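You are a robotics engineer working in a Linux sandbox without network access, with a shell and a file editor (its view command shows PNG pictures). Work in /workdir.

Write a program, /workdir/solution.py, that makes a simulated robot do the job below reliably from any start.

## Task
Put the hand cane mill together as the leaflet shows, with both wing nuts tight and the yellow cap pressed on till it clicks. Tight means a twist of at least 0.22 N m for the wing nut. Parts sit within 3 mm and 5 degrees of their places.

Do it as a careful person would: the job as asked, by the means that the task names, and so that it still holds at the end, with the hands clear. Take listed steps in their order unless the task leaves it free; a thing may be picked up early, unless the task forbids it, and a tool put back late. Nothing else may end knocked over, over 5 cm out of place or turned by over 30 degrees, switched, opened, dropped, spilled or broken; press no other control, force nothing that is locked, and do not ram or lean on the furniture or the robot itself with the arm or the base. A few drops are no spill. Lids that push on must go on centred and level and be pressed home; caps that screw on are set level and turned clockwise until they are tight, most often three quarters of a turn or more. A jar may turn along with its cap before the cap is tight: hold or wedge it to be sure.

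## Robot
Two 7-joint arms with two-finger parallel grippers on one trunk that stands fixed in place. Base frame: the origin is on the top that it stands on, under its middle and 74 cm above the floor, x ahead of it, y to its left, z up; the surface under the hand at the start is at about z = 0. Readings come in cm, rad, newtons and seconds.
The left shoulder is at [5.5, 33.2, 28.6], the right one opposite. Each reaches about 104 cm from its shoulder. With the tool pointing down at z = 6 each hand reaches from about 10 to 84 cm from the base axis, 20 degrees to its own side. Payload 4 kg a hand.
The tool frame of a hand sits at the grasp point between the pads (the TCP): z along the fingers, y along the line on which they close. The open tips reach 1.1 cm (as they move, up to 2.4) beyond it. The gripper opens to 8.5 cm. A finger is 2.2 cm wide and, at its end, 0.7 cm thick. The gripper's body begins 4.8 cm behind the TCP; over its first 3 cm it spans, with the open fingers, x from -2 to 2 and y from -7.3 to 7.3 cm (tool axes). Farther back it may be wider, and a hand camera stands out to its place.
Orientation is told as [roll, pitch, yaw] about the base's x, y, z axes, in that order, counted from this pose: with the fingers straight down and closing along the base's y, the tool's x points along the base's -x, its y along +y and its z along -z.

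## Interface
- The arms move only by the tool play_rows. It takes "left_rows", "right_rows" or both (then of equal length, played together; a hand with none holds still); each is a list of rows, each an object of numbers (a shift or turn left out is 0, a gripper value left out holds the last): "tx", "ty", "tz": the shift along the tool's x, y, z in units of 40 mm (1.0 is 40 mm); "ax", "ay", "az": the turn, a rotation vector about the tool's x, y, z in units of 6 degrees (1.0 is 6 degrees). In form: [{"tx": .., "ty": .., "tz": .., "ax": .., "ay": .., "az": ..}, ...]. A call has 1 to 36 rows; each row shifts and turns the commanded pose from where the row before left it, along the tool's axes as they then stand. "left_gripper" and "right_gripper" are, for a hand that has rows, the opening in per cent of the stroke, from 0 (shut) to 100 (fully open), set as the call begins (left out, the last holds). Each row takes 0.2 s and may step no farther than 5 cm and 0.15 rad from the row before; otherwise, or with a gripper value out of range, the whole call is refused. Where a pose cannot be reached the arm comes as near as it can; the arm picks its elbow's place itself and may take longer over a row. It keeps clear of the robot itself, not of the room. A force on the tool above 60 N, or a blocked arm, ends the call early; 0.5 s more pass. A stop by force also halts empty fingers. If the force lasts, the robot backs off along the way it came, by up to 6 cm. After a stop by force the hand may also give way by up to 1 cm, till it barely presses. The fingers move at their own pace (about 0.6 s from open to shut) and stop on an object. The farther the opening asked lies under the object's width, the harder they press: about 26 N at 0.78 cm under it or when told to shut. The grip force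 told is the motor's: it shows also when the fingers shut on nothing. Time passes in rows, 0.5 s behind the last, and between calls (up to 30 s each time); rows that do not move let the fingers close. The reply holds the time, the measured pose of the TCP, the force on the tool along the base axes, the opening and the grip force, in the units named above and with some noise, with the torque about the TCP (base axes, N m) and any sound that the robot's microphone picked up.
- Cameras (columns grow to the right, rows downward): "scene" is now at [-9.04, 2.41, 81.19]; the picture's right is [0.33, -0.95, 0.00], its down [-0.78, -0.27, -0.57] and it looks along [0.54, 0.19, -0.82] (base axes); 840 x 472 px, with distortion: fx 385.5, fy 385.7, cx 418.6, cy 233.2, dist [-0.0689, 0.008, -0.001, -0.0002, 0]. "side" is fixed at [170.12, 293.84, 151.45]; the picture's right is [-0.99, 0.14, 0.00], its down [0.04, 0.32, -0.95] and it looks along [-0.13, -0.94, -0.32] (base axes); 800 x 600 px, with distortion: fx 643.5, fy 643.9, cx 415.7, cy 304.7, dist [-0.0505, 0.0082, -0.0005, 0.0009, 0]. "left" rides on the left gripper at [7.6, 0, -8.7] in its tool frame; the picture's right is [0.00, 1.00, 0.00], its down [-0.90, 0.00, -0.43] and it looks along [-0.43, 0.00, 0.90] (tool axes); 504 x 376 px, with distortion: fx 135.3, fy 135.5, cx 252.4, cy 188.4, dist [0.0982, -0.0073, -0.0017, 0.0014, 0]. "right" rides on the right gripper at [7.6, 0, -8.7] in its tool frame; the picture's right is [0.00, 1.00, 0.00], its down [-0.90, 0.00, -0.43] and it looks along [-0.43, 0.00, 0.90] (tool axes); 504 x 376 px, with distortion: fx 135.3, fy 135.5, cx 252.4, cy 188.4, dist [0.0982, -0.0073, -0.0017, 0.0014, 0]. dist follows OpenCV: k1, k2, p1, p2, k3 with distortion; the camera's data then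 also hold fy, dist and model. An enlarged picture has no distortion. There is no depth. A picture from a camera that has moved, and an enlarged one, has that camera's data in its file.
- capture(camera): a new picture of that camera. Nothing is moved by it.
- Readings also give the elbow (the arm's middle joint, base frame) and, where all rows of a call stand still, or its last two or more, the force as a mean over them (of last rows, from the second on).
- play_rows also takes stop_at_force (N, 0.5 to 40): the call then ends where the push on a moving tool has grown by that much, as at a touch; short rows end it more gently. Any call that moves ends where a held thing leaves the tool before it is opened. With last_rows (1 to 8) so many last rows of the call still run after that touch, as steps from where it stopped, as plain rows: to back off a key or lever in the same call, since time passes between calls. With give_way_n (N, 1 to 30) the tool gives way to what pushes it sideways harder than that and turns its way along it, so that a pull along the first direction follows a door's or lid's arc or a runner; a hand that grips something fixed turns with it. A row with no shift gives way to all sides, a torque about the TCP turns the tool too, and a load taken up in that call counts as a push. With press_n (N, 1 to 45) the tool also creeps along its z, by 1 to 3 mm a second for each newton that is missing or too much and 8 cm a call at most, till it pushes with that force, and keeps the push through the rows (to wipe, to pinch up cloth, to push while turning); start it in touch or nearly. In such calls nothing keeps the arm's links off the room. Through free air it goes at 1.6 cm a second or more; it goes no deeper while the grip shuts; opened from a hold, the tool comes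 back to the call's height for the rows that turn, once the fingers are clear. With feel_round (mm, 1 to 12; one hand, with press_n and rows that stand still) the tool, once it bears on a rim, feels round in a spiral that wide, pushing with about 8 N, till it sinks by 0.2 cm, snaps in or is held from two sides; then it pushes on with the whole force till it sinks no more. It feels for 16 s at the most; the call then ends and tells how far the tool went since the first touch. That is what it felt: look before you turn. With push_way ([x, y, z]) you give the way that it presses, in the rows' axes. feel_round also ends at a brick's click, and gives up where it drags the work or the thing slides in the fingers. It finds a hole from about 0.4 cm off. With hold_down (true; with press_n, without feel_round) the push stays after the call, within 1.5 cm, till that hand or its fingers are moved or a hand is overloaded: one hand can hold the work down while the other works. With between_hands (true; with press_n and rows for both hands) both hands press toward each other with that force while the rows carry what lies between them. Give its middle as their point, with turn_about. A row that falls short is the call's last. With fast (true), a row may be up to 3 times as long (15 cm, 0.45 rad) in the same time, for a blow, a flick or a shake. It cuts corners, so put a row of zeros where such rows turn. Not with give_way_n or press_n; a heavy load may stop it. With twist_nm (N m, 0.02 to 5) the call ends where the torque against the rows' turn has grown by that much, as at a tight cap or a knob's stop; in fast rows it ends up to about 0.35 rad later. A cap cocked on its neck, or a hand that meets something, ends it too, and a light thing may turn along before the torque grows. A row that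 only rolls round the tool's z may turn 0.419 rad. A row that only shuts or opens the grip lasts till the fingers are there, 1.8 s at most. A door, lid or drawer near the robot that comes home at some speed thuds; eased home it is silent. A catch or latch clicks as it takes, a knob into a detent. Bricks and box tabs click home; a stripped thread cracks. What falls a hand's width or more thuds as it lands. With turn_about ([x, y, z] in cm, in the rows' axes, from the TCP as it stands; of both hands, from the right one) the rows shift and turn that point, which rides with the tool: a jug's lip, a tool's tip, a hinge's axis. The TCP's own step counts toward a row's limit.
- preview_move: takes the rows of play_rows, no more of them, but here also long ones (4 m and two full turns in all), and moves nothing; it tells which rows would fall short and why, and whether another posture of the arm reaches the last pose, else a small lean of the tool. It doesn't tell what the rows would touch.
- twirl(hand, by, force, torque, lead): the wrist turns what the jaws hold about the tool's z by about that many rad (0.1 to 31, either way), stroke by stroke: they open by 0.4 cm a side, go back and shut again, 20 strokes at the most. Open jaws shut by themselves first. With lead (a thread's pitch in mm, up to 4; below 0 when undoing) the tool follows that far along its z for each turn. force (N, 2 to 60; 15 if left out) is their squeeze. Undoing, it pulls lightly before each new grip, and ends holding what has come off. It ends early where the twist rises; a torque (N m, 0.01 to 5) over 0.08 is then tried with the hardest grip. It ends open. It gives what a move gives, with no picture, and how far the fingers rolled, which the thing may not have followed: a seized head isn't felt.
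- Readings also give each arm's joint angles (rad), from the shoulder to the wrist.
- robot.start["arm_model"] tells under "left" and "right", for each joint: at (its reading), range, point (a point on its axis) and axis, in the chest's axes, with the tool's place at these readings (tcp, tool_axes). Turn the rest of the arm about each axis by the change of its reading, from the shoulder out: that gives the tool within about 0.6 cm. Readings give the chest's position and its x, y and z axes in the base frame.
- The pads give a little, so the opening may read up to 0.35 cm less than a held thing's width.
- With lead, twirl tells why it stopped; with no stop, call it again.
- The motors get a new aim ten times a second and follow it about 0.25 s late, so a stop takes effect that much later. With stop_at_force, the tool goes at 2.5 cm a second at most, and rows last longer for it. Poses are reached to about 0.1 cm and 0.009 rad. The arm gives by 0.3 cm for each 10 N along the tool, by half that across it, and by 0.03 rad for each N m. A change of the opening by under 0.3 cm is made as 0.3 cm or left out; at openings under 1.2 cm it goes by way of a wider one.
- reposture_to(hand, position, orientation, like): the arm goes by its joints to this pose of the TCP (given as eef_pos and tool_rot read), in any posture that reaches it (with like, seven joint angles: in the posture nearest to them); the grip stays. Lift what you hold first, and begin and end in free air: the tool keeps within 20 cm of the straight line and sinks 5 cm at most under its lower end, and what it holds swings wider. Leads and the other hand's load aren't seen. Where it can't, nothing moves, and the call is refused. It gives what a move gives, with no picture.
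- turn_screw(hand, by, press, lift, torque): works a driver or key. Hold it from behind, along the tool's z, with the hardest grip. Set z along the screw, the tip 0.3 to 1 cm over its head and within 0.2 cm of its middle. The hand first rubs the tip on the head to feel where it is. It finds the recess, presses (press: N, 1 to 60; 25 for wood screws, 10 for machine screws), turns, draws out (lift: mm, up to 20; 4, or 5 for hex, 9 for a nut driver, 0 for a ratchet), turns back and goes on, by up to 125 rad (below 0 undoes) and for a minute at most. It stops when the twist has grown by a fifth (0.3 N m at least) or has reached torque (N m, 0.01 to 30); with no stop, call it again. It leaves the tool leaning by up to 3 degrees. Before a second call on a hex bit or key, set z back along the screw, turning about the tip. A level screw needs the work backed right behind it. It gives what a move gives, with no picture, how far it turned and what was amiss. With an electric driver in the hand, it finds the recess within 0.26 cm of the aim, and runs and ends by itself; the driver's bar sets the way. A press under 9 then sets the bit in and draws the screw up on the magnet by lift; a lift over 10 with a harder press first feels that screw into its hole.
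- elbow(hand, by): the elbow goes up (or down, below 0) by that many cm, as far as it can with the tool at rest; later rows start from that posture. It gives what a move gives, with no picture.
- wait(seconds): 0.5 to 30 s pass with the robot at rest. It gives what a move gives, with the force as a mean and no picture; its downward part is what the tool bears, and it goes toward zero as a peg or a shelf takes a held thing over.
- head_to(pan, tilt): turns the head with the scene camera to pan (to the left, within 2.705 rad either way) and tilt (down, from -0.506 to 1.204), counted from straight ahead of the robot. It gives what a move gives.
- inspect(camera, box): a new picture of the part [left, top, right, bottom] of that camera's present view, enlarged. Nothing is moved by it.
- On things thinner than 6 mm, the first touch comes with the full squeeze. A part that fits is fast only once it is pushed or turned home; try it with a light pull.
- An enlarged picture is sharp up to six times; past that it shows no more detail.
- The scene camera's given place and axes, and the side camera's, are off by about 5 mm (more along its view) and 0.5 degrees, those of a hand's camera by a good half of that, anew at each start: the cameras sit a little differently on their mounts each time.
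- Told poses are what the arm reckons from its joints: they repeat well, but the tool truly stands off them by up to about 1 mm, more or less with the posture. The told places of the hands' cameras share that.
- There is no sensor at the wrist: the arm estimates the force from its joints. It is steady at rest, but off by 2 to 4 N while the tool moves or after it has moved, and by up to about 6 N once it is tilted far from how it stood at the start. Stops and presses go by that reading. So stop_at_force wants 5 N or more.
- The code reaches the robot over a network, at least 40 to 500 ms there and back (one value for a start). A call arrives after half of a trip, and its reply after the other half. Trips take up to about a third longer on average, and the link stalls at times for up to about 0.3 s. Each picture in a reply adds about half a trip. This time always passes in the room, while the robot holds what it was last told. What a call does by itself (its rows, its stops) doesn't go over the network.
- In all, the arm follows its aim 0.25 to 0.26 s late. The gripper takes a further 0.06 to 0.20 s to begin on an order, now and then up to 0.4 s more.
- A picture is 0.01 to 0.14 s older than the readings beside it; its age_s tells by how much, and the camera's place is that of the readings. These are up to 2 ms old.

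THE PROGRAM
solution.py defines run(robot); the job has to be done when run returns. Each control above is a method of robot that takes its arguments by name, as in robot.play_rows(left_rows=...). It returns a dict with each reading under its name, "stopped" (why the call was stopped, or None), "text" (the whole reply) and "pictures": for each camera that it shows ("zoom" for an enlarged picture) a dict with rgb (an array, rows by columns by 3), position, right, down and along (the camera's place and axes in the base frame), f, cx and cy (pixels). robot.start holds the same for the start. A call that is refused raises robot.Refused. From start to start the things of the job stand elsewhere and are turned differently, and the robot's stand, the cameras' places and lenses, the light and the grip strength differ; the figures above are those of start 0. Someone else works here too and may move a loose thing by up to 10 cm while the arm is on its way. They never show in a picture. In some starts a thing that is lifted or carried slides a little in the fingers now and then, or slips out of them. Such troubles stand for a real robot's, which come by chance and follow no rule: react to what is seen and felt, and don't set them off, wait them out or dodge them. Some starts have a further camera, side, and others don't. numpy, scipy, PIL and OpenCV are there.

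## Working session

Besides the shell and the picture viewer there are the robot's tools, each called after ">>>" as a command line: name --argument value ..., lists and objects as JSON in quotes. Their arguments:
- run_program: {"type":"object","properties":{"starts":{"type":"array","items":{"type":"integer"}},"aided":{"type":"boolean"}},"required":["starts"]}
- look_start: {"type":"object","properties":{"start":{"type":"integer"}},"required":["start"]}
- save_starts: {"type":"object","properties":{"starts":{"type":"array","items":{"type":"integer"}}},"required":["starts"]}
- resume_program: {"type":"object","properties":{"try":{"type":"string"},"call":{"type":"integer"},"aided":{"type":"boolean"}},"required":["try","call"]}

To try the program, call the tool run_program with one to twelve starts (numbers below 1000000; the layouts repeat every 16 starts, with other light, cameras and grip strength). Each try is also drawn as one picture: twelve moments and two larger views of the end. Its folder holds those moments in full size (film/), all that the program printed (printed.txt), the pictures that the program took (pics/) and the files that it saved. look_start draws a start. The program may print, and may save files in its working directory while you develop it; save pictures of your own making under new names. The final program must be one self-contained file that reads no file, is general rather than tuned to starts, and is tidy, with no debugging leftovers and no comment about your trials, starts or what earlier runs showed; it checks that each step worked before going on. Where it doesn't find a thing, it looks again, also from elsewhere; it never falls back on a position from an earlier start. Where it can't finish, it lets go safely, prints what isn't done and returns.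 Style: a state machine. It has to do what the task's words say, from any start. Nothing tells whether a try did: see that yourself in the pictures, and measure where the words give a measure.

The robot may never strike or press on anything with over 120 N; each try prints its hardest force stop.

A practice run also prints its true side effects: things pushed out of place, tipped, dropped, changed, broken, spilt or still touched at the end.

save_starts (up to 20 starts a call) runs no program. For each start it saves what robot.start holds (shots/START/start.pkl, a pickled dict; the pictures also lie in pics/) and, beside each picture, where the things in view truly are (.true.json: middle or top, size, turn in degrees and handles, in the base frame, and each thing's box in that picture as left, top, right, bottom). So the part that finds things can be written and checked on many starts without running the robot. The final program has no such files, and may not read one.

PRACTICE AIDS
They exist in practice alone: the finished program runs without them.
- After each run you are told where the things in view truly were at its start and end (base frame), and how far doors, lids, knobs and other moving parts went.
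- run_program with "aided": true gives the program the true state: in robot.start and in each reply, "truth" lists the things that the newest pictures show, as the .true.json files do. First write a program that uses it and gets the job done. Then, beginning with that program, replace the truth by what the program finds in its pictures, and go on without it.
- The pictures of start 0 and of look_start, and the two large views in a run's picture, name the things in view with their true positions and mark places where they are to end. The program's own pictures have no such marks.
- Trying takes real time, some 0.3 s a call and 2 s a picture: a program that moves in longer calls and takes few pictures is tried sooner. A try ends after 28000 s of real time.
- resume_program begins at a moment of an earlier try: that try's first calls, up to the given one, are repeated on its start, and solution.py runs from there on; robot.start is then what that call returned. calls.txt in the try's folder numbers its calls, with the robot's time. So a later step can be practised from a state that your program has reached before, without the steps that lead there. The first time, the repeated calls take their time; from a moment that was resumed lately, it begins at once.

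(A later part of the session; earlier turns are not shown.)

```bash
cd /workdir && cat src/c_shapes.py src/d_arm.py
```

```text
from b_vision import *  # DEV


# ----------------------------------------------------------------------------------------------
# The shapes of the mill's parts and of the hand. A part's origin is under its middle or its bore.
# ----------------------------------------------------------------------------------------------
PITCH = 5.5  # from one roller to the next
POST = 12.5  # from the middle roller to a post
BOSS_TOP, POST_TOP, STUD_TOP = 4.6, 14.2, 17.0
POCKET = (-2.75, -4.5)
POCKET_FLOOR = 3.2
NECK, FLANGE = 1.3, 1.2  # the heights of a bush's two steps
STUB, SHORT_HEX, LONG_HEX = 2.0, 15.4, 17.8  # where a roller's body begins and its hexagon ends
PLATE_THICKNESS = 1.4
RACK_TOP, RACK_HOLES = 2.7, (-8.5, 0.0, 8.5)
GEAR_HEIGHT, HUB_HEIGHT = 2.4, 2.15


def rectangle(x, y, z, middle=(0.0, 0.0)):
    return [(middle[0] + a * x, middle[1] + b * y, z) for a, b in ((1, 1), (1, -1), (-1, -1), (-1, 1))]


def base_shape():
    """x runs along the rollers toward the spout's end, y away from the guide's pocket."""
    shape = Shape().box((-14.9, 14.9), (-7.06, 5.36), (0, 3.7), False).box((-8.5, 8.5), (-2.2, 2.2), (0, BOSS_TOP), False)
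    shape.box((-5.73, 0.23), (-6.08, -2.92), (0, BOSS_TOP), False)
    shape.box((-17.8, 17.8), (-2.2, 0.5), (0, 1.2), False).box((9.2, 10.8), (-9.3, -7), (0, 2.6), False)  # lugs and spout
    shape.outline(rectangle(8.5, 2.2, BOSS_TOP), UP).outline(rectangle(14.9, 6.21, 3.8, (0, -0.85)), UP)
    shape.outline(rectangle(2.55, 1.15, BOSS_TOP, POCKET), UP).outline(rectangle(2.975, 1.575, BOSS_TOP, POCKET), UP)
    for x in (-PITCH, 0, PITCH):
        shape.outline(ring(1.03, BOSS_TOP, x=x), UP)
    for x in (-POST, POST):
        shape.lathe([(0.9, 4.0), (0.9, POST_TOP)], x=x)
        shape.lathe([(0.4, POST_TOP + 0.02), (0.4, STUD_TOP - 0.1), (0.3, STUD_TOP)], x=x)
    return shape


def bush_shape():
    shape = Shape().lathe([(0.9, 0), (1.0, 0.1), (1.0, NECK - 0.01)]).lathe([(1.6, NECK), (1.6, 2.4), (1.5, 2.5)])
    return shape.outline(ring(0.63, 2.5), UP).outline(ring(0.63, 0), -UP)


def roller_shape(long):
    """With its hexagon taken as round, since the way that it is turned is seldom known."""
    top = LONG_HEX if long else SHORT_HEX
    shape = Shape().lathe([(0.5, 0), (0.6, 0.1), (0.6, STUB - 0.01)]).lathe([(2.51, STUB), (2.51, 10.0)], 32)
    shape.lathe([(0.6, 10.01), (0.6, 12.9)]).lathe([(0.55, 12.91), (0.55, top - 0.4), (0.385, top)])
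    return shape.lathe([(0.4, top + 0.01), (0.4, 18.68), (0.28, 18.8)]) if long else shape


def plate_shape():
    shape = Shape().box((-14.5, 14.5), (-2.2, 2.2), (0, PLATE_THICKNESS))
    for x, radius in ((-POST, 0.44), (-PITCH, 1.03), (0, 1.03), (PITCH, 1.03), (POST, 0.44)):
        shape.outline(ring(radius, PLATE_THICKNESS, x=x), UP).outline(ring(radius, 0, x=x), -UP)
    return shape


def nut_shape():
    shape = Shape().lathe([(0.88, 0), (0.76, 1.2)])
    wing = ((0.84, 0.28), (1.68, 0.54), (2.1, 1.88), (1.78, 2.5), (1.15, 2.5), (0.74, 1.4))
    for side in (-1, 1):
        shape.hull([(side * x, y, z) for x, z in wing for y in (-0.2, 0.2)])
    return shape.outline(ring(0.43, 0), -UP).outline(ring(0.43, 1.2), UP)


def gear_shape():
    shape = Shape().lathe([(2.54, 0), (2.54, 1.2)], 30, False).lathe([(1.3, 1.21), (1.3, 2.3), (1.2, GEAR_HEIGHT)])
    tooth = ((2.54, -0.068), (2.92, -0.031), (2.92, 0.031), (2.54, 0.068))
    teeth = np.array([(radius * math.cos(angle + off), radius * math.sin(angle + off), 0)
                      for angle in (np.arange(30) + 0.5) * PI / 15 for radius, off in tooth])
    shape.outline(teeth + 1.2 * UP, UP).outline(teeth, -UP)
    return shape.outline(ring(0.6, GEAR_HEIGHT, 6), UP).outline(ring(0.6, 0, 6), -UP)


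def crank_shape():
    shape = Shape().lathe([(1.3, 0), (1.3, HUB_HEIGHT)]).box((1.0, 12.2), (-0.85, 0.85), (1.3, 2.0))
    shape.lathe([(0.77, 2.01), (1.15, 3.4), (1.15, 7.0), (0.8, 7.8)], x=11.0).lathe([(0.8, 0), (0.8, 1.29)], 6, False, x=11.0)
    return shape.outline(ring(0.6, HUB_HEIGHT, 6), UP).outline(ring(0.6, 0, 6), -UP)


def cap_shape():
    return Shape().lathe([(1.25, 0), (1.25, 1.9), (0.95, 2.2)]).outline(ring(0.42, 0), -UP)


def guide_shape():
    shape = Shape().box((-2.5, 2.5), (-1.1, 1.1), (0, 9.0))
    for side in (-1, 1):
        shape.outline(apply(shift(0, side * 1.1, 6.45) @ turn(x=PI / 2), ring(1.5, 0)), (0, side, 0))
    return shape


def rack_shape():
    shape = Shape().box((-12, 12), (-4, 4), (0, RACK_TOP))
    for x in RACK_HOLES:
        shape.outline(ring(0.73, RACK_TOP, x=x), UP)
    return shape


def leaflet_shape():
    """The sheet on its stand, in strips. It leans back along x."""
    profile = np.linspace((0, 0.5), (15, 26.5), 6)
    shape = Shape()
    for strip in zip(profile, profile[1:]):
        shape.hull([(x + back, y, z) for x, z in strip for y in (-21, 21) for back in (0, 0.2)], False)
    for side in (-1, 1):
        shape.outline([(0, -21, 0.5), (0, 21, 0.5), (15, 21, 26.5), (15, -21, 26.5)], side * unit((-26, 0, 15)))
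    return shape


def tip_reach(width):
    """How far beyond the TCP the finger tips stand at this opening."""
    return math.sqrt(5.715 ** 2 - (width / 2 - 0.55) ** 2) - 3.28


@functools.lru_cache(64)
def finger_shape(width):
    """The fingers in the tool frame."""
    shape, tip, half = Shape(), tip_reach(width), width / 2
    face = [(side * 1.1, tip - 3.75) for side in (-1, 1)]
    face += [(side * 0.55 * (1 + math.cos(angle)), tip - 0.55 * (1 - math.sin(angle)))
             for side in (-1, 1) for angle in np.linspace(0, PI / 2, 4)]
    for side in (-1, 1):
        for layer in ((0.002, 0.15), (0.152, 0.65)):
            shape.hull([(x, side * (half + y), z) for x, z in face for y in layer])
        shape.box((-1.9, 1.9), (side * (half + 0.1), side * (half + 2.5)), (tip - 6, tip - 4.0), False)
        shape.box((-0.7, 0.7), (side * (half + 0.66), side * (half + 1.3)), (tip - 4, tip - 0.7), False)
    return shape


@functools.lru_cache(64)
def hand_shape(width):
    """The gripper behind its fingers, its camera and the wrist, in the tool frame."""
    tip, half = tip_reach(width), width / 2
    span = 6.5 + 0.1 * width
    links = ((half + 2.5, tip - 4.0), (half + 3.1, tip - 4.8), (span, -4.8), (span, -9.0), (half + 0.1, -9.0), (half + 0.1, tip - 4.0))
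    shape = Shape().box((-2, 2), (-3.8, 3.8), (-8.8, -4.8)).lathe([(3.8, -8.8), (4.7, -17), (4.7, -25), (6.5, -36)], 12)
    for side in (-1, 1):
        shape.hull([(x, side * y, z) for x in (-1.95, 1.95) for y, z in links])
    return shape.box((-5.4, 9.8), (-2, 2), (-12.4, -8.7)).box((0, 7.9), (-4.5, 4.5), (-18, -15))
from c_shapes import *  # DEV


# ----------------------------------------------------------------------------------------------
# The arms
# ----------------------------------------------------------------------------------------------
DOWN = np.diag([-1.0, 1.0, -1.0, 1.0])  # the tool's pose when its angles read zero
HALF_TURN = np.diag([-1.0, -1.0, 1.0, 1.0])
UPPER_ARM, FOREARM, WRIST_TO_TCP = 42.08, 31.43, 30.95
STROKE = 8.5
MAST_BERTH = 12.0  # how far the links keep from the axis of the mast that bears the head
PACE, TURN_PACE = 4.8, 0.145  # the longest row
MOUNT = shift(7.62, 0, -8.65) @ turn(y=-0.4445) @ turn(z=PI / 2)  # a hand's camera in its tool frame
# Postures are (azimuth, shoulder, elbow, forearm roll, wrist, hand roll), with the elbow up.
LOWEST = np.array([-2.7, -0.9, 0.25, -2.5, 0.3, -2.85])
HIGHEST = np.array([2.7, 1.75, 2.52, 2.5, 2.0, 2.85])


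def lens_pixels(lens, pose, points):
    """Where points show in the whole picture of a camera with this lens data and pose."""
    local = apply(inverse(pose), points)
    flat = np.clip(local[:, :2] / np.maximum(local[:, 2:], 1e-3), -2, 2)
    square = (flat ** 2).sum(1, keepdims=True)
    bend = lens.get("dist", (0, 0))
    return flat * (1 + bend[0] * square + bend[1] * square ** 2) * lens["f"] + (lens["cx"], lens["cy"])


def box_around(lens, pose, points):
    """The part of a camera's picture that holds the points, shaped like the whole picture."""
    size = np.array(lens["rgb"].shape[1::-1], float)
    pixels = lens_pixels(lens, pose, points)
    low, high = pixels.min(0), pixels.max(0)
    half = size / 2 * np.clip(((high - low) / size).max(), 1 / 6, 0.99)
    middle = np.clip((low + high) / 2, half, size - 1 - half)
    return [int(round(value)) for value in (*(middle - half), *(middle + half))]


class Link:
    """The robot, with its newest readings and the sounds that it has heard."""

    def __init__(self, robot):
        self.robot = robot
        self.readings = dict(robot.start)
        self.sounds = []

    def call(self, control, **arguments):
        reply = getattr(self.robot, control)(**arguments)
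        self.readings.update(reply)
        self.sounds += [line for line in reply["text"].splitlines() if line.startswith("heard")]
        return reply


class Arm:
    """One arm with its gripper and its camera."""

    def __init__(self, link, side):
        self.link, self.side = link, side
        self.sign = 1 if side == "left" else -1
        start = link.robot.start
        joints = np.array(start["arm_model"][side]["point"])
        self.shoulder = start["chest position"] + np.array([*joints[0, :2], joints[1, 2]]) @ np.array(start["chest axes"])
        self.lens = start["pictures"][side]
        self.mount, self.mount_support = MOUNT, 0.0
        self.parked = False

    def reading(self, name):
        return np.array(self.link.readings[f"{self.side}_{name}"], float)

    @property
    def pose(self):
        pose = shift(*self.reading("eef_pos"))
        pose[:3, :3] = Rotation.from_euler("xyz", self.reading("tool_rot")).as_matrix()
        return pose @ DOWN

    @property
    def width(self):
        return float(self.reading("grip_width"))

    def postures(self, poses):
        """The postures for a stack of tool poses, and by how much they stay within their limits."""
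        wrist = poses[..., :3, 3] - WRIST_TO_TCP * poses[..., :3, 2] - self.shoulder
        azimuth, out = np.arctan2(wrist[..., 1], wrist[..., 0]), np.hypot(wrist[..., 0], wrist[..., 1])
        fold = ((wrist ** 2).sum(-1) - UPPER_ARM ** 2 - FOREARM ** 2) / (2 * UPPER_ARM * FOREARM)
        elbow = np.arccos(np.clip(fold, -1, 1))
        lean = np.arctan2(out, wrist[..., 2]) - np.arctan2(FOREARM * np.sin(elbow), UPPER_ARM + FOREARM * np.cos(elbow))
        c, s, dip_c, dip_s = np.cos(azimuth), np.sin(azimuth), np.cos(lean + elbow), np.sin(lean + elbow)
        forearm = np.stack([np.stack([c * dip_c, s * dip_c, -dip_s], -1), np.stack([-s, c, 0 * c], -1),
                            np.stack([c * dip_s, s * dip_s, dip_c], -1)], -2)
        hand = forearm @ (poses @ HALF_TURN)[..., :3, :3]
        postures = np.stack([azimuth, lean, elbow, np.arctan2(hand[..., 1, 2], hand[..., 0, 2]),
                             np.arccos(np.clip(hand[..., 2, 2], -1, 1)), np.arctan2(hand[..., 2, 1], -hand[..., 2, 0])], -1)
        nearest = np.clip(-self.shoulder[0] * c - self.shoulder[1] * s, 0, out)
        off_mast = np.hypot(self.shoulder[0] + nearest * c, self.shoulder[1] + nearest * s) - MAST_BERTH
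        return postures, np.minimum(np.minimum(postures - LOWEST, HIGHEST - postures).min(-1), off_mast / 20)

    def pose_in(self, posture):
        azimuth, lean, elbow, forearm_roll, wrist, hand_roll = posture
        pose = shift(*self.shoulder) @ turn(z=azimuth) @ turn(y=lean) @ shift(z=UPPER_ARM) @ turn(y=elbow) @ shift(z=FOREARM)
        return pose @ turn(z=forearm_roll) @ turn(y=wrist) @ turn(z=hand_roll) @ shift(z=WRIST_TO_TCP) @ HALF_TURN

    def over(self, azimuth, out, z):
        """The pose that points down at that place about the shoulder, with the camera on the far side."""
        return shift(*self.shoulder[:2], z) @ turn(z=azimuth) @ shift(x=out) @ turn(z=PI) @ DOWN

    def raised(self, pose, level):
        """The pose lifted straight up to that level, or as far as the arm reaches."""
        poses = np.array([shift(z=rise) @ pose for rise in np.linspace(0, max(0.0, level - pose[2, 3]), 13)])
        return poses[max(0, np.argmin([*(self.postures(poses)[1] > 0), False]) - 1)]

    def swing(self, start, goal, hump):
        """Poses a row apart on the joints' own way from start to goal, with the arm leant back by hump on the way."""
        first, last = self.postures(np.array([start, goal]))[0]
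        roll = self.sign * self.reading("joint angles")[6]
        first[5] = roll + wrap(first[5] - roll)
        lean_back = hump * np.array([0, -1, 0, 0, 1, 0])
        count = 4
        while True:
            poses = [self.pose_in(first + (last - first) * t + lean_back * math.sin(PI * t)) for t in np.linspace(0, 1, count + 1)]
            steps = [inverse(one) @ other for one, other in zip(poses, poses[1:])]
            longest = max(max(np.linalg.norm(step[:3, 3]) / PACE, np.linalg.norm(rotvec(step)) / TURN_PACE) for step in steps)
            if longest < 1:
                return [start, *poses[1:-1], goal]
            count = math.ceil(count * longest + 0.3)

    def rows_through(self, poses, pace):
        """The rows that lead from the present pose through the poses, none longer than pace."""
        rows, here = [], self.pose
        for pose in poses:
            way, twist = pose[:3, 3] - here[:3, 3], rotvec(inverse(here) @ pose)
            count = max(1, math.ceil(max(np.linalg.norm(way) / pace, np.linalg.norm(twist) / min(TURN_PACE, pace / 12))))
            for _ in range(count):
                step = here[:3, :3].T @ way / count
                values = [*step / 4.0, *np.degrees(twist / count) / 6.0]
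                rows.append({name: round(float(value), 6) for name, value in zip(("tx", "ty", "tz", "ax", "ay", "az"), values)})
                here = here @ shift(*step) @ turn(*twist / count)
        return rows

    def follow(self, poses, pace=PACE, opening=None, **options):
        """Plays the rows through the poses. Gives the reason why they were stopped, if they were."""
        rows = self.rows_through(poses, pace)
        if opening is not None:
            options[f"{self.side}_gripper"] = float(np.clip(opening / STROKE * 100, 0, 100))
        stopped = None
        while rows and not stopped:
            stopped = self.link.call("play_rows", **{f"{self.side}_rows": rows[:36]}, **options)["stopped"]
            rows = rows[36:]
        return stopped

    def grip(self, opening):
        self.follow([self.pose], opening=opening)

    def circle(self, angles, point, sink=0.0, **options):
        """Turns the hand about the vertical through the point to each of the angles in turn, sinking on the way."""
        start, way = self.pose, [0.0]
        for angle in angles:
            way += list(np.linspace(way[-1], angle, math.ceil(abs(angle - way[-1]) / (0.98 * TURN_PACE)) + 1)[1:])
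        if "press_n" in options:
            options["push_way"] = [round(float(value), 4) for value in -start[2, :3]]
        depths = np.linspace(0, sink, len(way))
        return self.follow([moved(start, (0, 0, -depth, 0, 0, angle), shift(*point)) for angle, depth in zip(way, depths)][1:], **options)

    def strays_from(self, pose):
        off = inverse(pose) @ self.pose
        return np.linalg.norm(off[:3, 3]) > 1.0 or np.linalg.norm(rotvec(off)) > 0.05

    def look(self, points=None):
        """A picture from the hand's camera: the whole of it, or an enlarged part that holds the points."""
        if points is None:
            data = self.link.call("capture", camera=self.side)["pictures"][self.side]
        else:
            data = self.link.call("inspect", camera=self.side, box=box_around(self.lens, self.pose @ MOUNT, points))["pictures"]["zoom"]
        return View(data, self.pose @ self.mount, [(finger_shape(round(self.width, 1)), self.pose)])

    def calibrate(self):
        """Finds how the camera truly sits from where the half-open fingers show."""
        fingers = finger_shape(round(self.width, 2))
        view = self.look(apply(self.pose, [(x, y * (self.width / 2 + 1.8), z) for x, z in ((-1.6, 3), (1.6, -2)) for y in (-1, 1)]))
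        view.screens, view.pose = [], MOUNT
        depths = [shift(*MOUNT[:3, 2] * depth) for depth in np.linspace(-1.0, 1.0, 9)]
        fits = [fit([view], fingers, pose, np.array([0.3] * 3 + [0.004] * 3), (10, 6, 4, 3))
                for _, pose in search(view, fingers, depths, 0.8, MOUNT[:3, :2].T, keep=3)]
        support, pose = max(((edge_support([view], fingers, pose), pose) for pose in fits), key=lambda result: result[0])
        if support > max(0.5, self.mount_support):
            self.mount, self.mount_support = inverse(pose) @ MOUNT, support
```

```bash
cd /workdir && cat src/e_kinds.py src/f_find.py src/g_world.py
```

```text
from d_arm import *  # DEV


# ----------------------------------------------------------------------------------------------
# The kinds of things: how they look, how they can lie and how they can be held
# ----------------------------------------------------------------------------------------------
class Hold:
    """The tool's pose in the frame of the thing that it holds, the width there, and how much worse it is than the best hold."""

    def __init__(self, pose, width, cost):
        self.pose, self.width, self.cost = pose, width, cost
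        self.opening = round(width + 0.8, 1)


def holds(width, point, tilts, turns=(0,), rest=np.eye(4), depth=0.0, cost=0.0):
    """Holds on a thing in that rest that close along y, tilted about that line and turned about the
    vertical (in degrees). The pads' ends reach down to depth under the thing's point."""
    found = []
    for tilt, about in itertools.product(np.radians(tilts), np.radians(turns)):
        above = shift(z=0.55 * (1 + abs(math.cos(tilt)) + abs(math.sin(tilt))) - depth)
        pose = shift(*point) @ inverse(rest) @ above @ turn(z=about) @ turn(y=tilt) @ DOWN @ shift(z=1.1 - tip_reach(width))
        found.append(Hold(pose, width, cost))
    return found


class Kind:
    """middle: the point that looks like its middle. spot: half the width of its patch of colour.
    rests: for each way of lying on the table, the tilt and the turn after which it looks the same.
    folds: in how many turns about its z it is the same to the hand."""

    def __init__(self, name, count, shape, colour, middle, spot, rests, fill=0.85, folds=1, grips=()):
        self.name, self.count, self.shape, self.colour = name, count, shape, colour
        self.middle, self.spot, self.fill = np.array(middle, float), spot, fill
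        self.corners = np.vstack(shape.corners)
        self.radius = float(np.linalg.norm(self.corners - self.middle, axis=1).max())
        self.alike = np.array([turn(z=FULL * k / folds) for k in range(folds)])
        self.holds = list(grips)
        self.rests = []
        for tilt, period in rests:
            x, y, _ = apply(tilt, self.middle)
            self.rests.append((shift(-x, -y, -apply(tilt, self.corners)[:, 2].min()) @ tilt, period))

    def cloud(self):
        return self.shape.cloud(1.0)

    def fine_cloud(self):
        return self.shape.cloud(0.25)

    def spread(self, rest):
        """How far it reaches from its middle over the table in that rest."""
        return float(np.linalg.norm(apply(self.rests[rest][0], self.corners)[:, :2], axis=1).max())

    def turns(self, rest, step):
        """Its poses in that rest about the origin, turned from each other by about step."""
        pose, period = self.rests[rest]
        count = max(1, round(period / step))
        return [turn(z=period * k / count) @ pose for k in range(count)]


class Thing:
    """One thing of a kind, where it was last seen."""

    def __init__(self, kind, pose, rest=0, score=1.0):
        self.kind, self.pose, self.rest, self.score = kind, pose, rest, score
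        self.longness = 0.0

    @property
    def middle(self):
        return apply(self.pose, self.kind.middle)

    @property
    def corners(self):
        return apply(self.pose, self.kind.corners)

    @property
    def body(self):
        return self.kind.shape, self.pose


FULL = 2 * PI
UPRIGHT, UPSIDE_DOWN, ON_SIDE, ON_FACE, ON_BACK = np.eye(4), turn(x=PI), turn(y=PI / 2), turn(x=PI / 2), turn(x=-PI / 2)
ON_RIMS, ON_WINGS = turn(y=1.107), turn(x=1.97)  # how a bush and a wing nut lie
STEEP = (0, 20, -20, 40, -40)
ANY_TILT = (*STEEP, 55, -47, 68)
ROLLER_HOLDS = holds(1.1, (0, 0, 13.4), (0, 20, -20)) + holds(5.2, (0, 0, 5.6), (-45, -55, -65, -90), cost=0.5)

BASE = Kind("base", 1, base_shape(), "green", (0, -0.85, 2.5), 6.0, [(UPRIGHT, FULL)])
RACK = Kind("rack", 1, rack_shape(), "brown", (0, 0, 2.5), 4.0, [(UPRIGHT, PI)])
LEAFLET = Kind("leaflet", 1, leaflet_shape(), "pale", (7.5, 0, 13.5), 12.0, [(UPRIGHT, FULL)])
PLATE = Kind("plate", 1, plate_shape(), "green", (0, 0, 0.7), 2.2, [(UPRIGHT, PI)], folds=2,
             grips=holds(4.4, (0, 0, 0.2), (28, 40, -28, -40)) + holds(4.4, (1.2, 0, 0.2), (20, -20, 35, -35), (0, 180), cost=0.7)
             + holds(4.4, (0, 0, 0.35), (0,)))
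BUSH = Kind("bush", 6, bush_shape(), "yellow", (0, 0, 1.5), 1.6,
            [(UPRIGHT, 0), (UPSIDE_DOWN, 0), (ON_RIMS, FULL), (ON_SIDE, FULL)], folds=24,
            grips=holds(3.2, (0, 0, 1.5), ANY_TILT) + holds(3.2, (0, 0, 2.25), ANY_TILT, rest=UPSIDE_DOWN)
            + holds(3.2, (0, 0, 2.2), (0, 20, -20), (0, 180), ON_SIDE, 1.0))
CAP = Kind("cap", 1, cap_shape(), "yellow", (0, 0, 1.1), 1.2, [(UPRIGHT, 0), (UPSIDE_DOWN, 0), (ON_SIDE, FULL)], folds=24,
           grips=holds(2.5, (0, 0, 0.4), STEEP) + holds(2.5, (0, 0, 1.9), STEEP, rest=UPSIDE_DOWN)
           + holds(2.5, (0, 0, 1.6), (45,), (0,), turn(y=-PI / 2), 0.9) + holds(2.5, (0, 0, 0.6), (45,), (0,), ON_SIDE, 0.9)
           + holds(2.5, (0, 0, 1.0), (0,), (0, 180), ON_SIDE, 0.9))
GEAR = Kind("gear", 3, gear_shape(), "red", (0, 0, 1.2), 2.8, [(UPRIGHT, PI / 3), (UPSIDE_DOWN, PI / 3)], folds=6,
            grips=holds(2.6, (0, 0, 1.45), STEEP))
CRANK = Kind("crank", 1, crank_shape(), "black", (4.5, 0, 1.4), 1.0, [(UPRIGHT, FULL), (ON_FACE, FULL), (ON_BACK, FULL)], 0.55,
             grips=holds(1.7, (2.9, 0, 0.9), (0, 20, -20), (0, 180)))
SHORT = Kind("short roller", 2, roller_shape(False), "pale", (0, 0, 7.7), 2.6, [(UPRIGHT, 0), (ON_SIDE, FULL)], 0.3, 24, ROLLER_HOLDS)
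LONG = Kind("long roller", 1, roller_shape(True), "pale", (0, 0, 7.7), 2.6, [(UPRIGHT, 0), (ON_SIDE, FULL)], 0.3, 24, ROLLER_HOLDS)
GUIDE = Kind("cane guide", 1, guide_shape(), "pale", (0, 0, 4.5), 1.8,
             [(UPRIGHT, PI), (UPSIDE_DOWN, PI), (ON_FACE, FULL), (ON_SIDE, FULL)], 0.5, 2,
             holds(2.2, (0, 0, 3.7), (0, 20, -20)) + holds(2.2, (0, 0, 6.5), STEEP, cost=0.5) + holds(5.0, (0, 0, 6.5), ANY_TILT, (90, -90), ON_FACE, 0.85, 0.3))
NUT = Kind("wing nut", 2, nut_shape(), "pale", (0, 0, 1.25), 1.2, [(UPRIGHT, PI), (ON_WINGS, FULL)], 0.45, 2,
           holds(4.2, (0, 0, 1.0), STEEP, (90,)) + holds(4.2, (0, 0, 1.98), ANY_TILT, (90, -90), ON_WINGS, 0.2))
ROLLERS = (LONG, SHORT)
PARTS = (PLATE, GEAR, BUSH, CAP, CRANK, SHORT, LONG, GUIDE, NUT)
from e_kinds import *  # DEV


# ----------------------------------------------------------------------------------------------
# Finding things in pictures
# ----------------------------------------------------------------------------------------------
LIKELY, SURE = 0.36, 0.55  # scores of agreement
FLAT = np.array([0.6, 0.6, 0, 0, 0, 0.15])  # how far off a thing that was seen on the table may be


def colours(view, region):
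    """Masks of the parts' colours in the region, told apart from the table's, which fills most of it."""
    logs = np.log(cv2.GaussianBlur(view.smooth, (0, 0), 1.0) + 4)
    tones = np.dstack([logs[..., 0] - logs[..., 1], logs[..., 2] - logs[..., 1], logs[..., 1]])
    samples = tones[::4, ::4][region[::4, ::4]]
    table = np.array([0.09, -0.19, 0])
    for near in (0.3, 0.15, 0.08):
        close = np.abs(samples - table)[:, :2].max(1) < near
        table = np.median(samples[close], 0) if close.any() else table
    red, blue, light = np.moveaxis(tones - table, 2, 0)
    grey = (np.abs(red + 0.05) < 0.2) & (blue - red > 0.085)
    masks = dict(red=(red > 0.62) & (blue > -0.3), yellow=(blue < -0.5) & (red > 0.05), green=red < -0.35,
                 brown=(red > 0.25) & (red < 0.62) & (blue > -0.5) & (blue < -0.05),
                 table=(np.abs(red) < 0.12) & (np.abs(blue) < 0.13) & (light > -0.75),
                 black=grey & (light < -0.9), pale=grey & (light > -1.0) | (np.abs(red) < 0.2) & (blue > -0.1) & (light > 0.55))
    return {name: mask & region for name, mask in masks.items()}


def prepare(view, area):
    """Notes the colours in the part of the view that shows the area (a shape and its pose) unhidden."""
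    view.region = view.cover(*area)
    for screen in view.screens:
        view.region &= ~view.cover(*screen, 3)
    view.colours = colours(view, view.region)
    return view


def agreement(views, thing, screens=()):
    """How well the thing's edges and colour show, from 0 to 1, in the two views that show it best."""
    scores = []
    for view in views:
        inside = view.cover(*thing.body)
        if not view.clear(thing.middle[None])[0] or (inside & view.region).sum() < 30:
            continue
        around = view.cover(*thing.body, 2 + round(0.25 * thing.kind.spot * view.scale(thing.middle))) & ~inside
        mask = view.colours[thing.kind.colour]
        colour = min(1, mask[inside & view.region].mean() / thing.kind.fill) * (1 - 0.8 * mask[around].sum() / (around.sum() + 1))
        colour *= min(1, 0.4 + 3 * view.colours["table"][around].sum() / (around.sum() + 1))
        whole = view.holds(view.pixels(apply(thing.pose, thing.kind.corners))).mean()
        scores.append(edge_support([view], *thing.body, screens) * colour * (0.5 + 0.5 * whole))
    best = sorted(scores, reverse=True)[:2] or [0.0]
    return max(0.9 * best[0] if len(best) < 2 else 0.7 * best[0] + 0.3 * best[1], 0.8 * best[0])


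def showing(views, thing):
    return [view for view in views if view.holds(view.pixels(thing.middle), -thing.kind.radius * view.scale(thing.middle))]


def refit(views, thing, doubt=FLAT, reaches=(6, 4, 3), screens=()):
    near = showing(views, thing)
    thing.pose = fit(near, *thing.body, doubt, reaches, shift(*thing.middle), screens)
    thing.score = agreement(near, thing, screens)
    return thing


def guesses(view, kind, pixel, mask):
    """The ways in which a thing of this kind could make the patch of the mask at that pixel."""
    found = []
    patch = np.argwhere(mask)[:, ::-1]
    for rest, (pose, _) in enumerate(kind.rests):
        level = apply(pose, kind.middle)[2]
        spread = kind.spread(rest)
        middle, reach = pixel, spread * view.scale(view.on_level(pixel, level))
        for _ in range(4):
            near = patch[np.linalg.norm(patch - middle, axis=1) < reach]
            middle = near.mean(0) if len(near) else middle
        place = shift(*view.on_level(middle, level)[:2])
        span = max(1.5, 0.5 * spread, 0.25 * kind.radius)
        poses = [place @ turned for turned in kind.turns(rest, min(0.26, 0.75 / spread))]
        for score, best in search(view, kind.shape, poses, span, keep=2, apart=0.3):
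            if score > 0.12:
                found.append(refit([view], Thing(kind, best, rest)))
    return found


def overlap(one, other):
    """Whether two things would stand in each other."""
    apart = np.linalg.norm(one.middle - other.middle)
    if not 1.0 < apart < one.kind.radius + other.kind.radius:
        return apart <= 1.0
    middle, prints = min(one, other, key=lambda thing: thing.kind.radius).middle, np.zeros((2, 160, 160), np.uint8)
    for footprint, thing in zip(prints, (one, other)):
        for corners in thing.kind.shape.corners:
            cv2.fillConvexPoly(footprint, cv2.convexHull(((apply(thing.pose, corners) - middle)[:, :2] * 5 + 80).astype(np.int32)), 1)
    return prints.all(0).sum() > 0.4 * prints.sum((1, 2)).min()


def candidates(view, views, kinds, known=()):
    """The likely readings of the view's coloured patches that the known things leave unexplained, fitted to all views."""
    found = []
    for colour in dict.fromkeys(kind.colour for kind in kinds):
        alike = [kind for kind in kinds if kind.colour == colour]
        size = min(kind.spot for kind in alike) * view.scale(view.on_level(view.size / 2, 0))
        mask, fresh = view.colours[colour].astype(np.uint8), [*known, *found]
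        for _ in range(14):
            for thing in fresh:
                if thing.score > SURE:
                    mask[view.cover(*thing.body, 4)] = 0
            fill = cv2.GaussianBlur(mask.astype(np.float32), (0, 0), 0.9 * size)
            if fill.max() < 0.13:
                break
            pixel = np.array(np.unravel_index(fill.argmax(), fill.shape)[::-1])
            tried = sorted((guess for kind in alike for guess in guesses(view, kind, pixel, mask)), key=lambda guess: -guess.score)
            cv2.circle(mask, pixel.tolist(), int(1.8 * size), 0, -1)
            fresh = [refit(views, guess) for guess in tried[:6] if guess.score > max(0.25, 0.6 * tried[0].score)]
            found += fresh
    return found


def rivals(thing, pool):
    """The readings of the thing's place that agree with the pictures nearly as well as it does."""
    return [other for other in pool if other.score > 0.8 * thing.score and overlap(thing, other)]


def choose(views, pool, wanted, known=()):
    """The things of the wanted kinds (one entry for each thing) that the pool of readings holds.
    Of rival readings the one wins that explains the most edges."""
    wanted, found = list(wanted), []
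    pool = sorted((thing for thing in pool if thing.score > LIKELY), key=lambda thing: -thing.score)
    while pool := [thing for thing in pool if thing.kind in wanted and not any(overlap(thing, other) for other in [*known, *found])]:
        near = showing(views, pool[0])
        found.append(max(rivals(pool[0], pool), key=lambda thing: (edge_hits(near, *thing.body) - 0.5).sum()))
        wanted.remove(found[-1].kind)
    return found


def differ(one, other):
    """Whether two readings tell of different things, or of one that lies another way."""
    if one.kind is not other.kind or one.rest != other.rest:
        return True
    period = one.kind.rests[one.rest][1]
    return period >= PI and abs(wrap(rotvec(one.pose @ inverse(other.pose))[2], period)) > 0.4


def longness(views, roller, screens=()):
    """How much better the long roller's shaft explains the edges there than the short one's."""
    long, short = ((edge_hits(views, kind.shape, roller.pose, screens) - 0.4).sum() for kind in (LONG, SHORT))
    return long - short
from f_find import *  # DEV


# ----------------------------------------------------------------------------------------------
# What stands on the table, and the ways over it
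# ----------------------------------------------------------------------------------------------
COLUMN = Shape().lathe([(5.0, 0), (5.0, 60)], 16, False)  # the foot and upper link of an arm
MAST = Shape().lathe([(7.0, 0), (7.0, 60)], 16, False)
UNSEEN_HEIGHT = 28.0  # what is kept clear while the table isn't known


@functools.lru_cache(64)
def hand_points(*widths):
    """Points on the fingers at these openings, and on the rest of the hand at the last."""
    return np.vstack([finger_shape(width).cloud(0.7) for width in widths]), hand_shape(widths[-1]).cloud(1.5)


class Relief:
    """The heights of the bodies over the table, widened by each of four margins."""
    CELL, CORNER, SIZE = 0.2, np.array([-40.0, -100.0]), (800, 1050)
    MARGINS = (0.25, 0.6, 1.2, 2.5)

    def __init__(self, bodies, floor=0.0):
        solids = [apply(pose, corners) for shape, pose in bodies for corners in shape.corners]
        self.heights = np.full((len(self.MARGINS), *self.SIZE), floor, np.float32)
        for corners in sorted(solids, key=lambda corners: corners[:, 2].max()):
            top = max(floor, float(corners[:, 2].max()))
            outline = cv2.convexHull(np.round((corners[:, 1::-1] - self.CORNER[::-1]) / self.CELL * 8).astype(np.int32))
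            for heights, margin in zip(self.heights, self.MARGINS):
                cv2.fillConvexPoly(heights, outline, top, shift=3)
                cv2.polylines(heights, [outline], True, top, math.ceil(2 * margin / self.CELL - 0.01), shift=3)

    def clearances(self, poses, points):
        """For each margin, pose and point, how high the point stays over the heights."""
        placed = np.asarray(poses, np.float32)[:, :3] @ np.c_[points, np.ones(len(points))].T.astype(np.float32)
        x, y = (np.clip((placed[:, k] - self.CORNER[k]) / self.CELL + 0.5, 0, self.SIZE[k] - 1).astype(int) for k in (0, 1))
        return placed[:, 2] - self.heights[:, x, y]

    def gaps(self, poses, points):
        """For each margin and pose, the least of the points' clearances."""
        return np.hstack([self.clearances(poses[start:start + 200], points).min(2) for start in range(0, len(poses), 200)])

    def crowding(self, poses, *widths):
        """What it costs to lower the hand to each pose: more the closer it comes to anything, infinite where it touches."""
        fingers, hand = (self.gaps(poses, points) for points in hand_points(*widths))
        costs = (fingers[1] < 0.1) + 0.3 * (fingers[2] < 0.1) + (hand[2] < 1.0) + 0.3 * (hand[3] < 2.0)
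        return np.where((fingers[0] < 0.1) | (hand[1] < 0.4), np.inf, costs)

    def free_spots(self, outline, count=20):
        """The places within the outline that have the most room round them."""
        within = np.zeros(self.SIZE, np.uint8)
        cv2.fillConvexPoly(within, ((outline - self.CORNER) / self.CELL)[:, ::-1].astype(np.int32), 1)
        free, inside = (cv2.distanceTransform(mask, cv2.DIST_L2, 5) * self.CELL for mask in (np.uint8(self.heights[0] == 0), within))
        room, spots = np.minimum(free, 2 * inside - 2.0), []
        while len(spots) < count and room.max() > 4.0:
            cell = np.unravel_index(room.argmax(), room.shape)
            spots.append(self.CORNER + np.array(cell) * self.CELL)
            cv2.circle(room, (int(cell[1]), int(cell[0])), round(11 / self.CELL), 0, -1)
        return spots


class World:
    """All that is known of the table."""

    def __init__(self, arms):
        self.arms = arms
        self.robot = [(MAST, shift()), *((COLUMN, shift(*arm.shoulder[:2])) for arm in arms)]
        self.base = self.rack = self.leaflet = None
        self.loose, self.seated = [], []
        self.top = None  # the outline of what is known to be table, once it has been looked over
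        self.shunned = []  # poses of the tool at which something went wrong

    @property
    def things(self):
        return [thing for thing in (self.base, self.rack, self.leaflet, *self.loose, *self.seated) if thing]

    def missing(self):
        """The kinds of the things that have not been found, one entry for each."""
        return [kind for kind in (RACK, *PARTS) for _ in range(kind.count - sum(thing.kind is kind for thing in self.things))]

    def note_top(self):
        feet = np.vstack([apply(self.base.pose, rectangle(25, 20, 0)), *(thing.corners for thing in self.things)])
        self.top = cv2.convexHull(feet[feet[:, 2] < 1.0, :2].astype(np.float32))[:, 0]

    def on_top(self, points):
        return all(cv2.pointPolygonTest(self.top, (float(x), float(y)), False) > 0 for x, y, _ in points)

    def sort_rollers(self):
        """Lets the loose roller that looks the longest count as the long one."""
        rollers = sorted((thing for thing in self.loose if thing.kind in ROLLERS), key=lambda roller: -roller.longness)
        for roller, kind in zip(rollers, sorted((roller.kind for roller in rollers), key=ROLLERS.index)):
            roller.kind = kind

    def forget(self, thing):
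        self.loose = [other for other in self.loose if other is not thing]
        self.rack = None if thing is self.rack else self.rack

    def bodies(self, without=None):
        return [*self.robot, *(thing.body for thing in self.things if thing is not without)]

    def mill(self):
        """The base with what is seated on it, as one shape in the base's frame."""
        shape = Shape().add(BASE.shape, np.eye(4))
        for thing in self.seated:
            shape.add(thing.kind.shape, inverse(self.base.pose) @ thing.pose)
        return shape

    def relief(self, without=None):
        return Relief(self.bodies(without), UNSEEN_HEIGHT if self.top is None else 0.0)

    def route(self, arm, goal, widths, load=None):
        """The poses of a short and clear way to the goal: straight up, across, straight down."""
        relief = self.relief(load)
        points = list(hand_points(*widths))
        if load:
            points.append(apply(inverse(arm.pose) @ load.pose, load.kind.cloud))
        points, ways = np.vstack(points), []
        tallest = max((thing.corners[:, 2].max() for thing in self.loose if thing is not load), default=0)  # any may have been moved
        for level, hump in itertools.product((0, 10, 15, 20, 25, 30, 35, 41, 48), (0, 0.2, 0.45)):
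            start, end = arm.raised(arm.pose, level), arm.raised(goal, level)
            length = start[2, 3] - arm.pose[2, 3] + end[2, 3] - goal[2, 3] + 60 * hump
            if ways and length > min(cost for cost, _ in ways):
                continue
            poses = np.array(arm.swing(start, end, hump))
            gaps = relief.gaps(np.concatenate([poses, (poses[1:] + poses[:-1]) / 2]), points)
            near = (gaps < np.array(relief.MARGINS)[:, None]).sum(1)
            low = ((poses[:, 2, :3] @ points.T).min(1) + poses[:, 2, 3] < tallest + 1.0).sum()
            ways.append((length + near @ (3000, 300, 30, 8) + 10 * low, [start, start, *poses, end, end, goal, goal, goal]))
        return min(ways, key=lambda way: way[0])[1]
```

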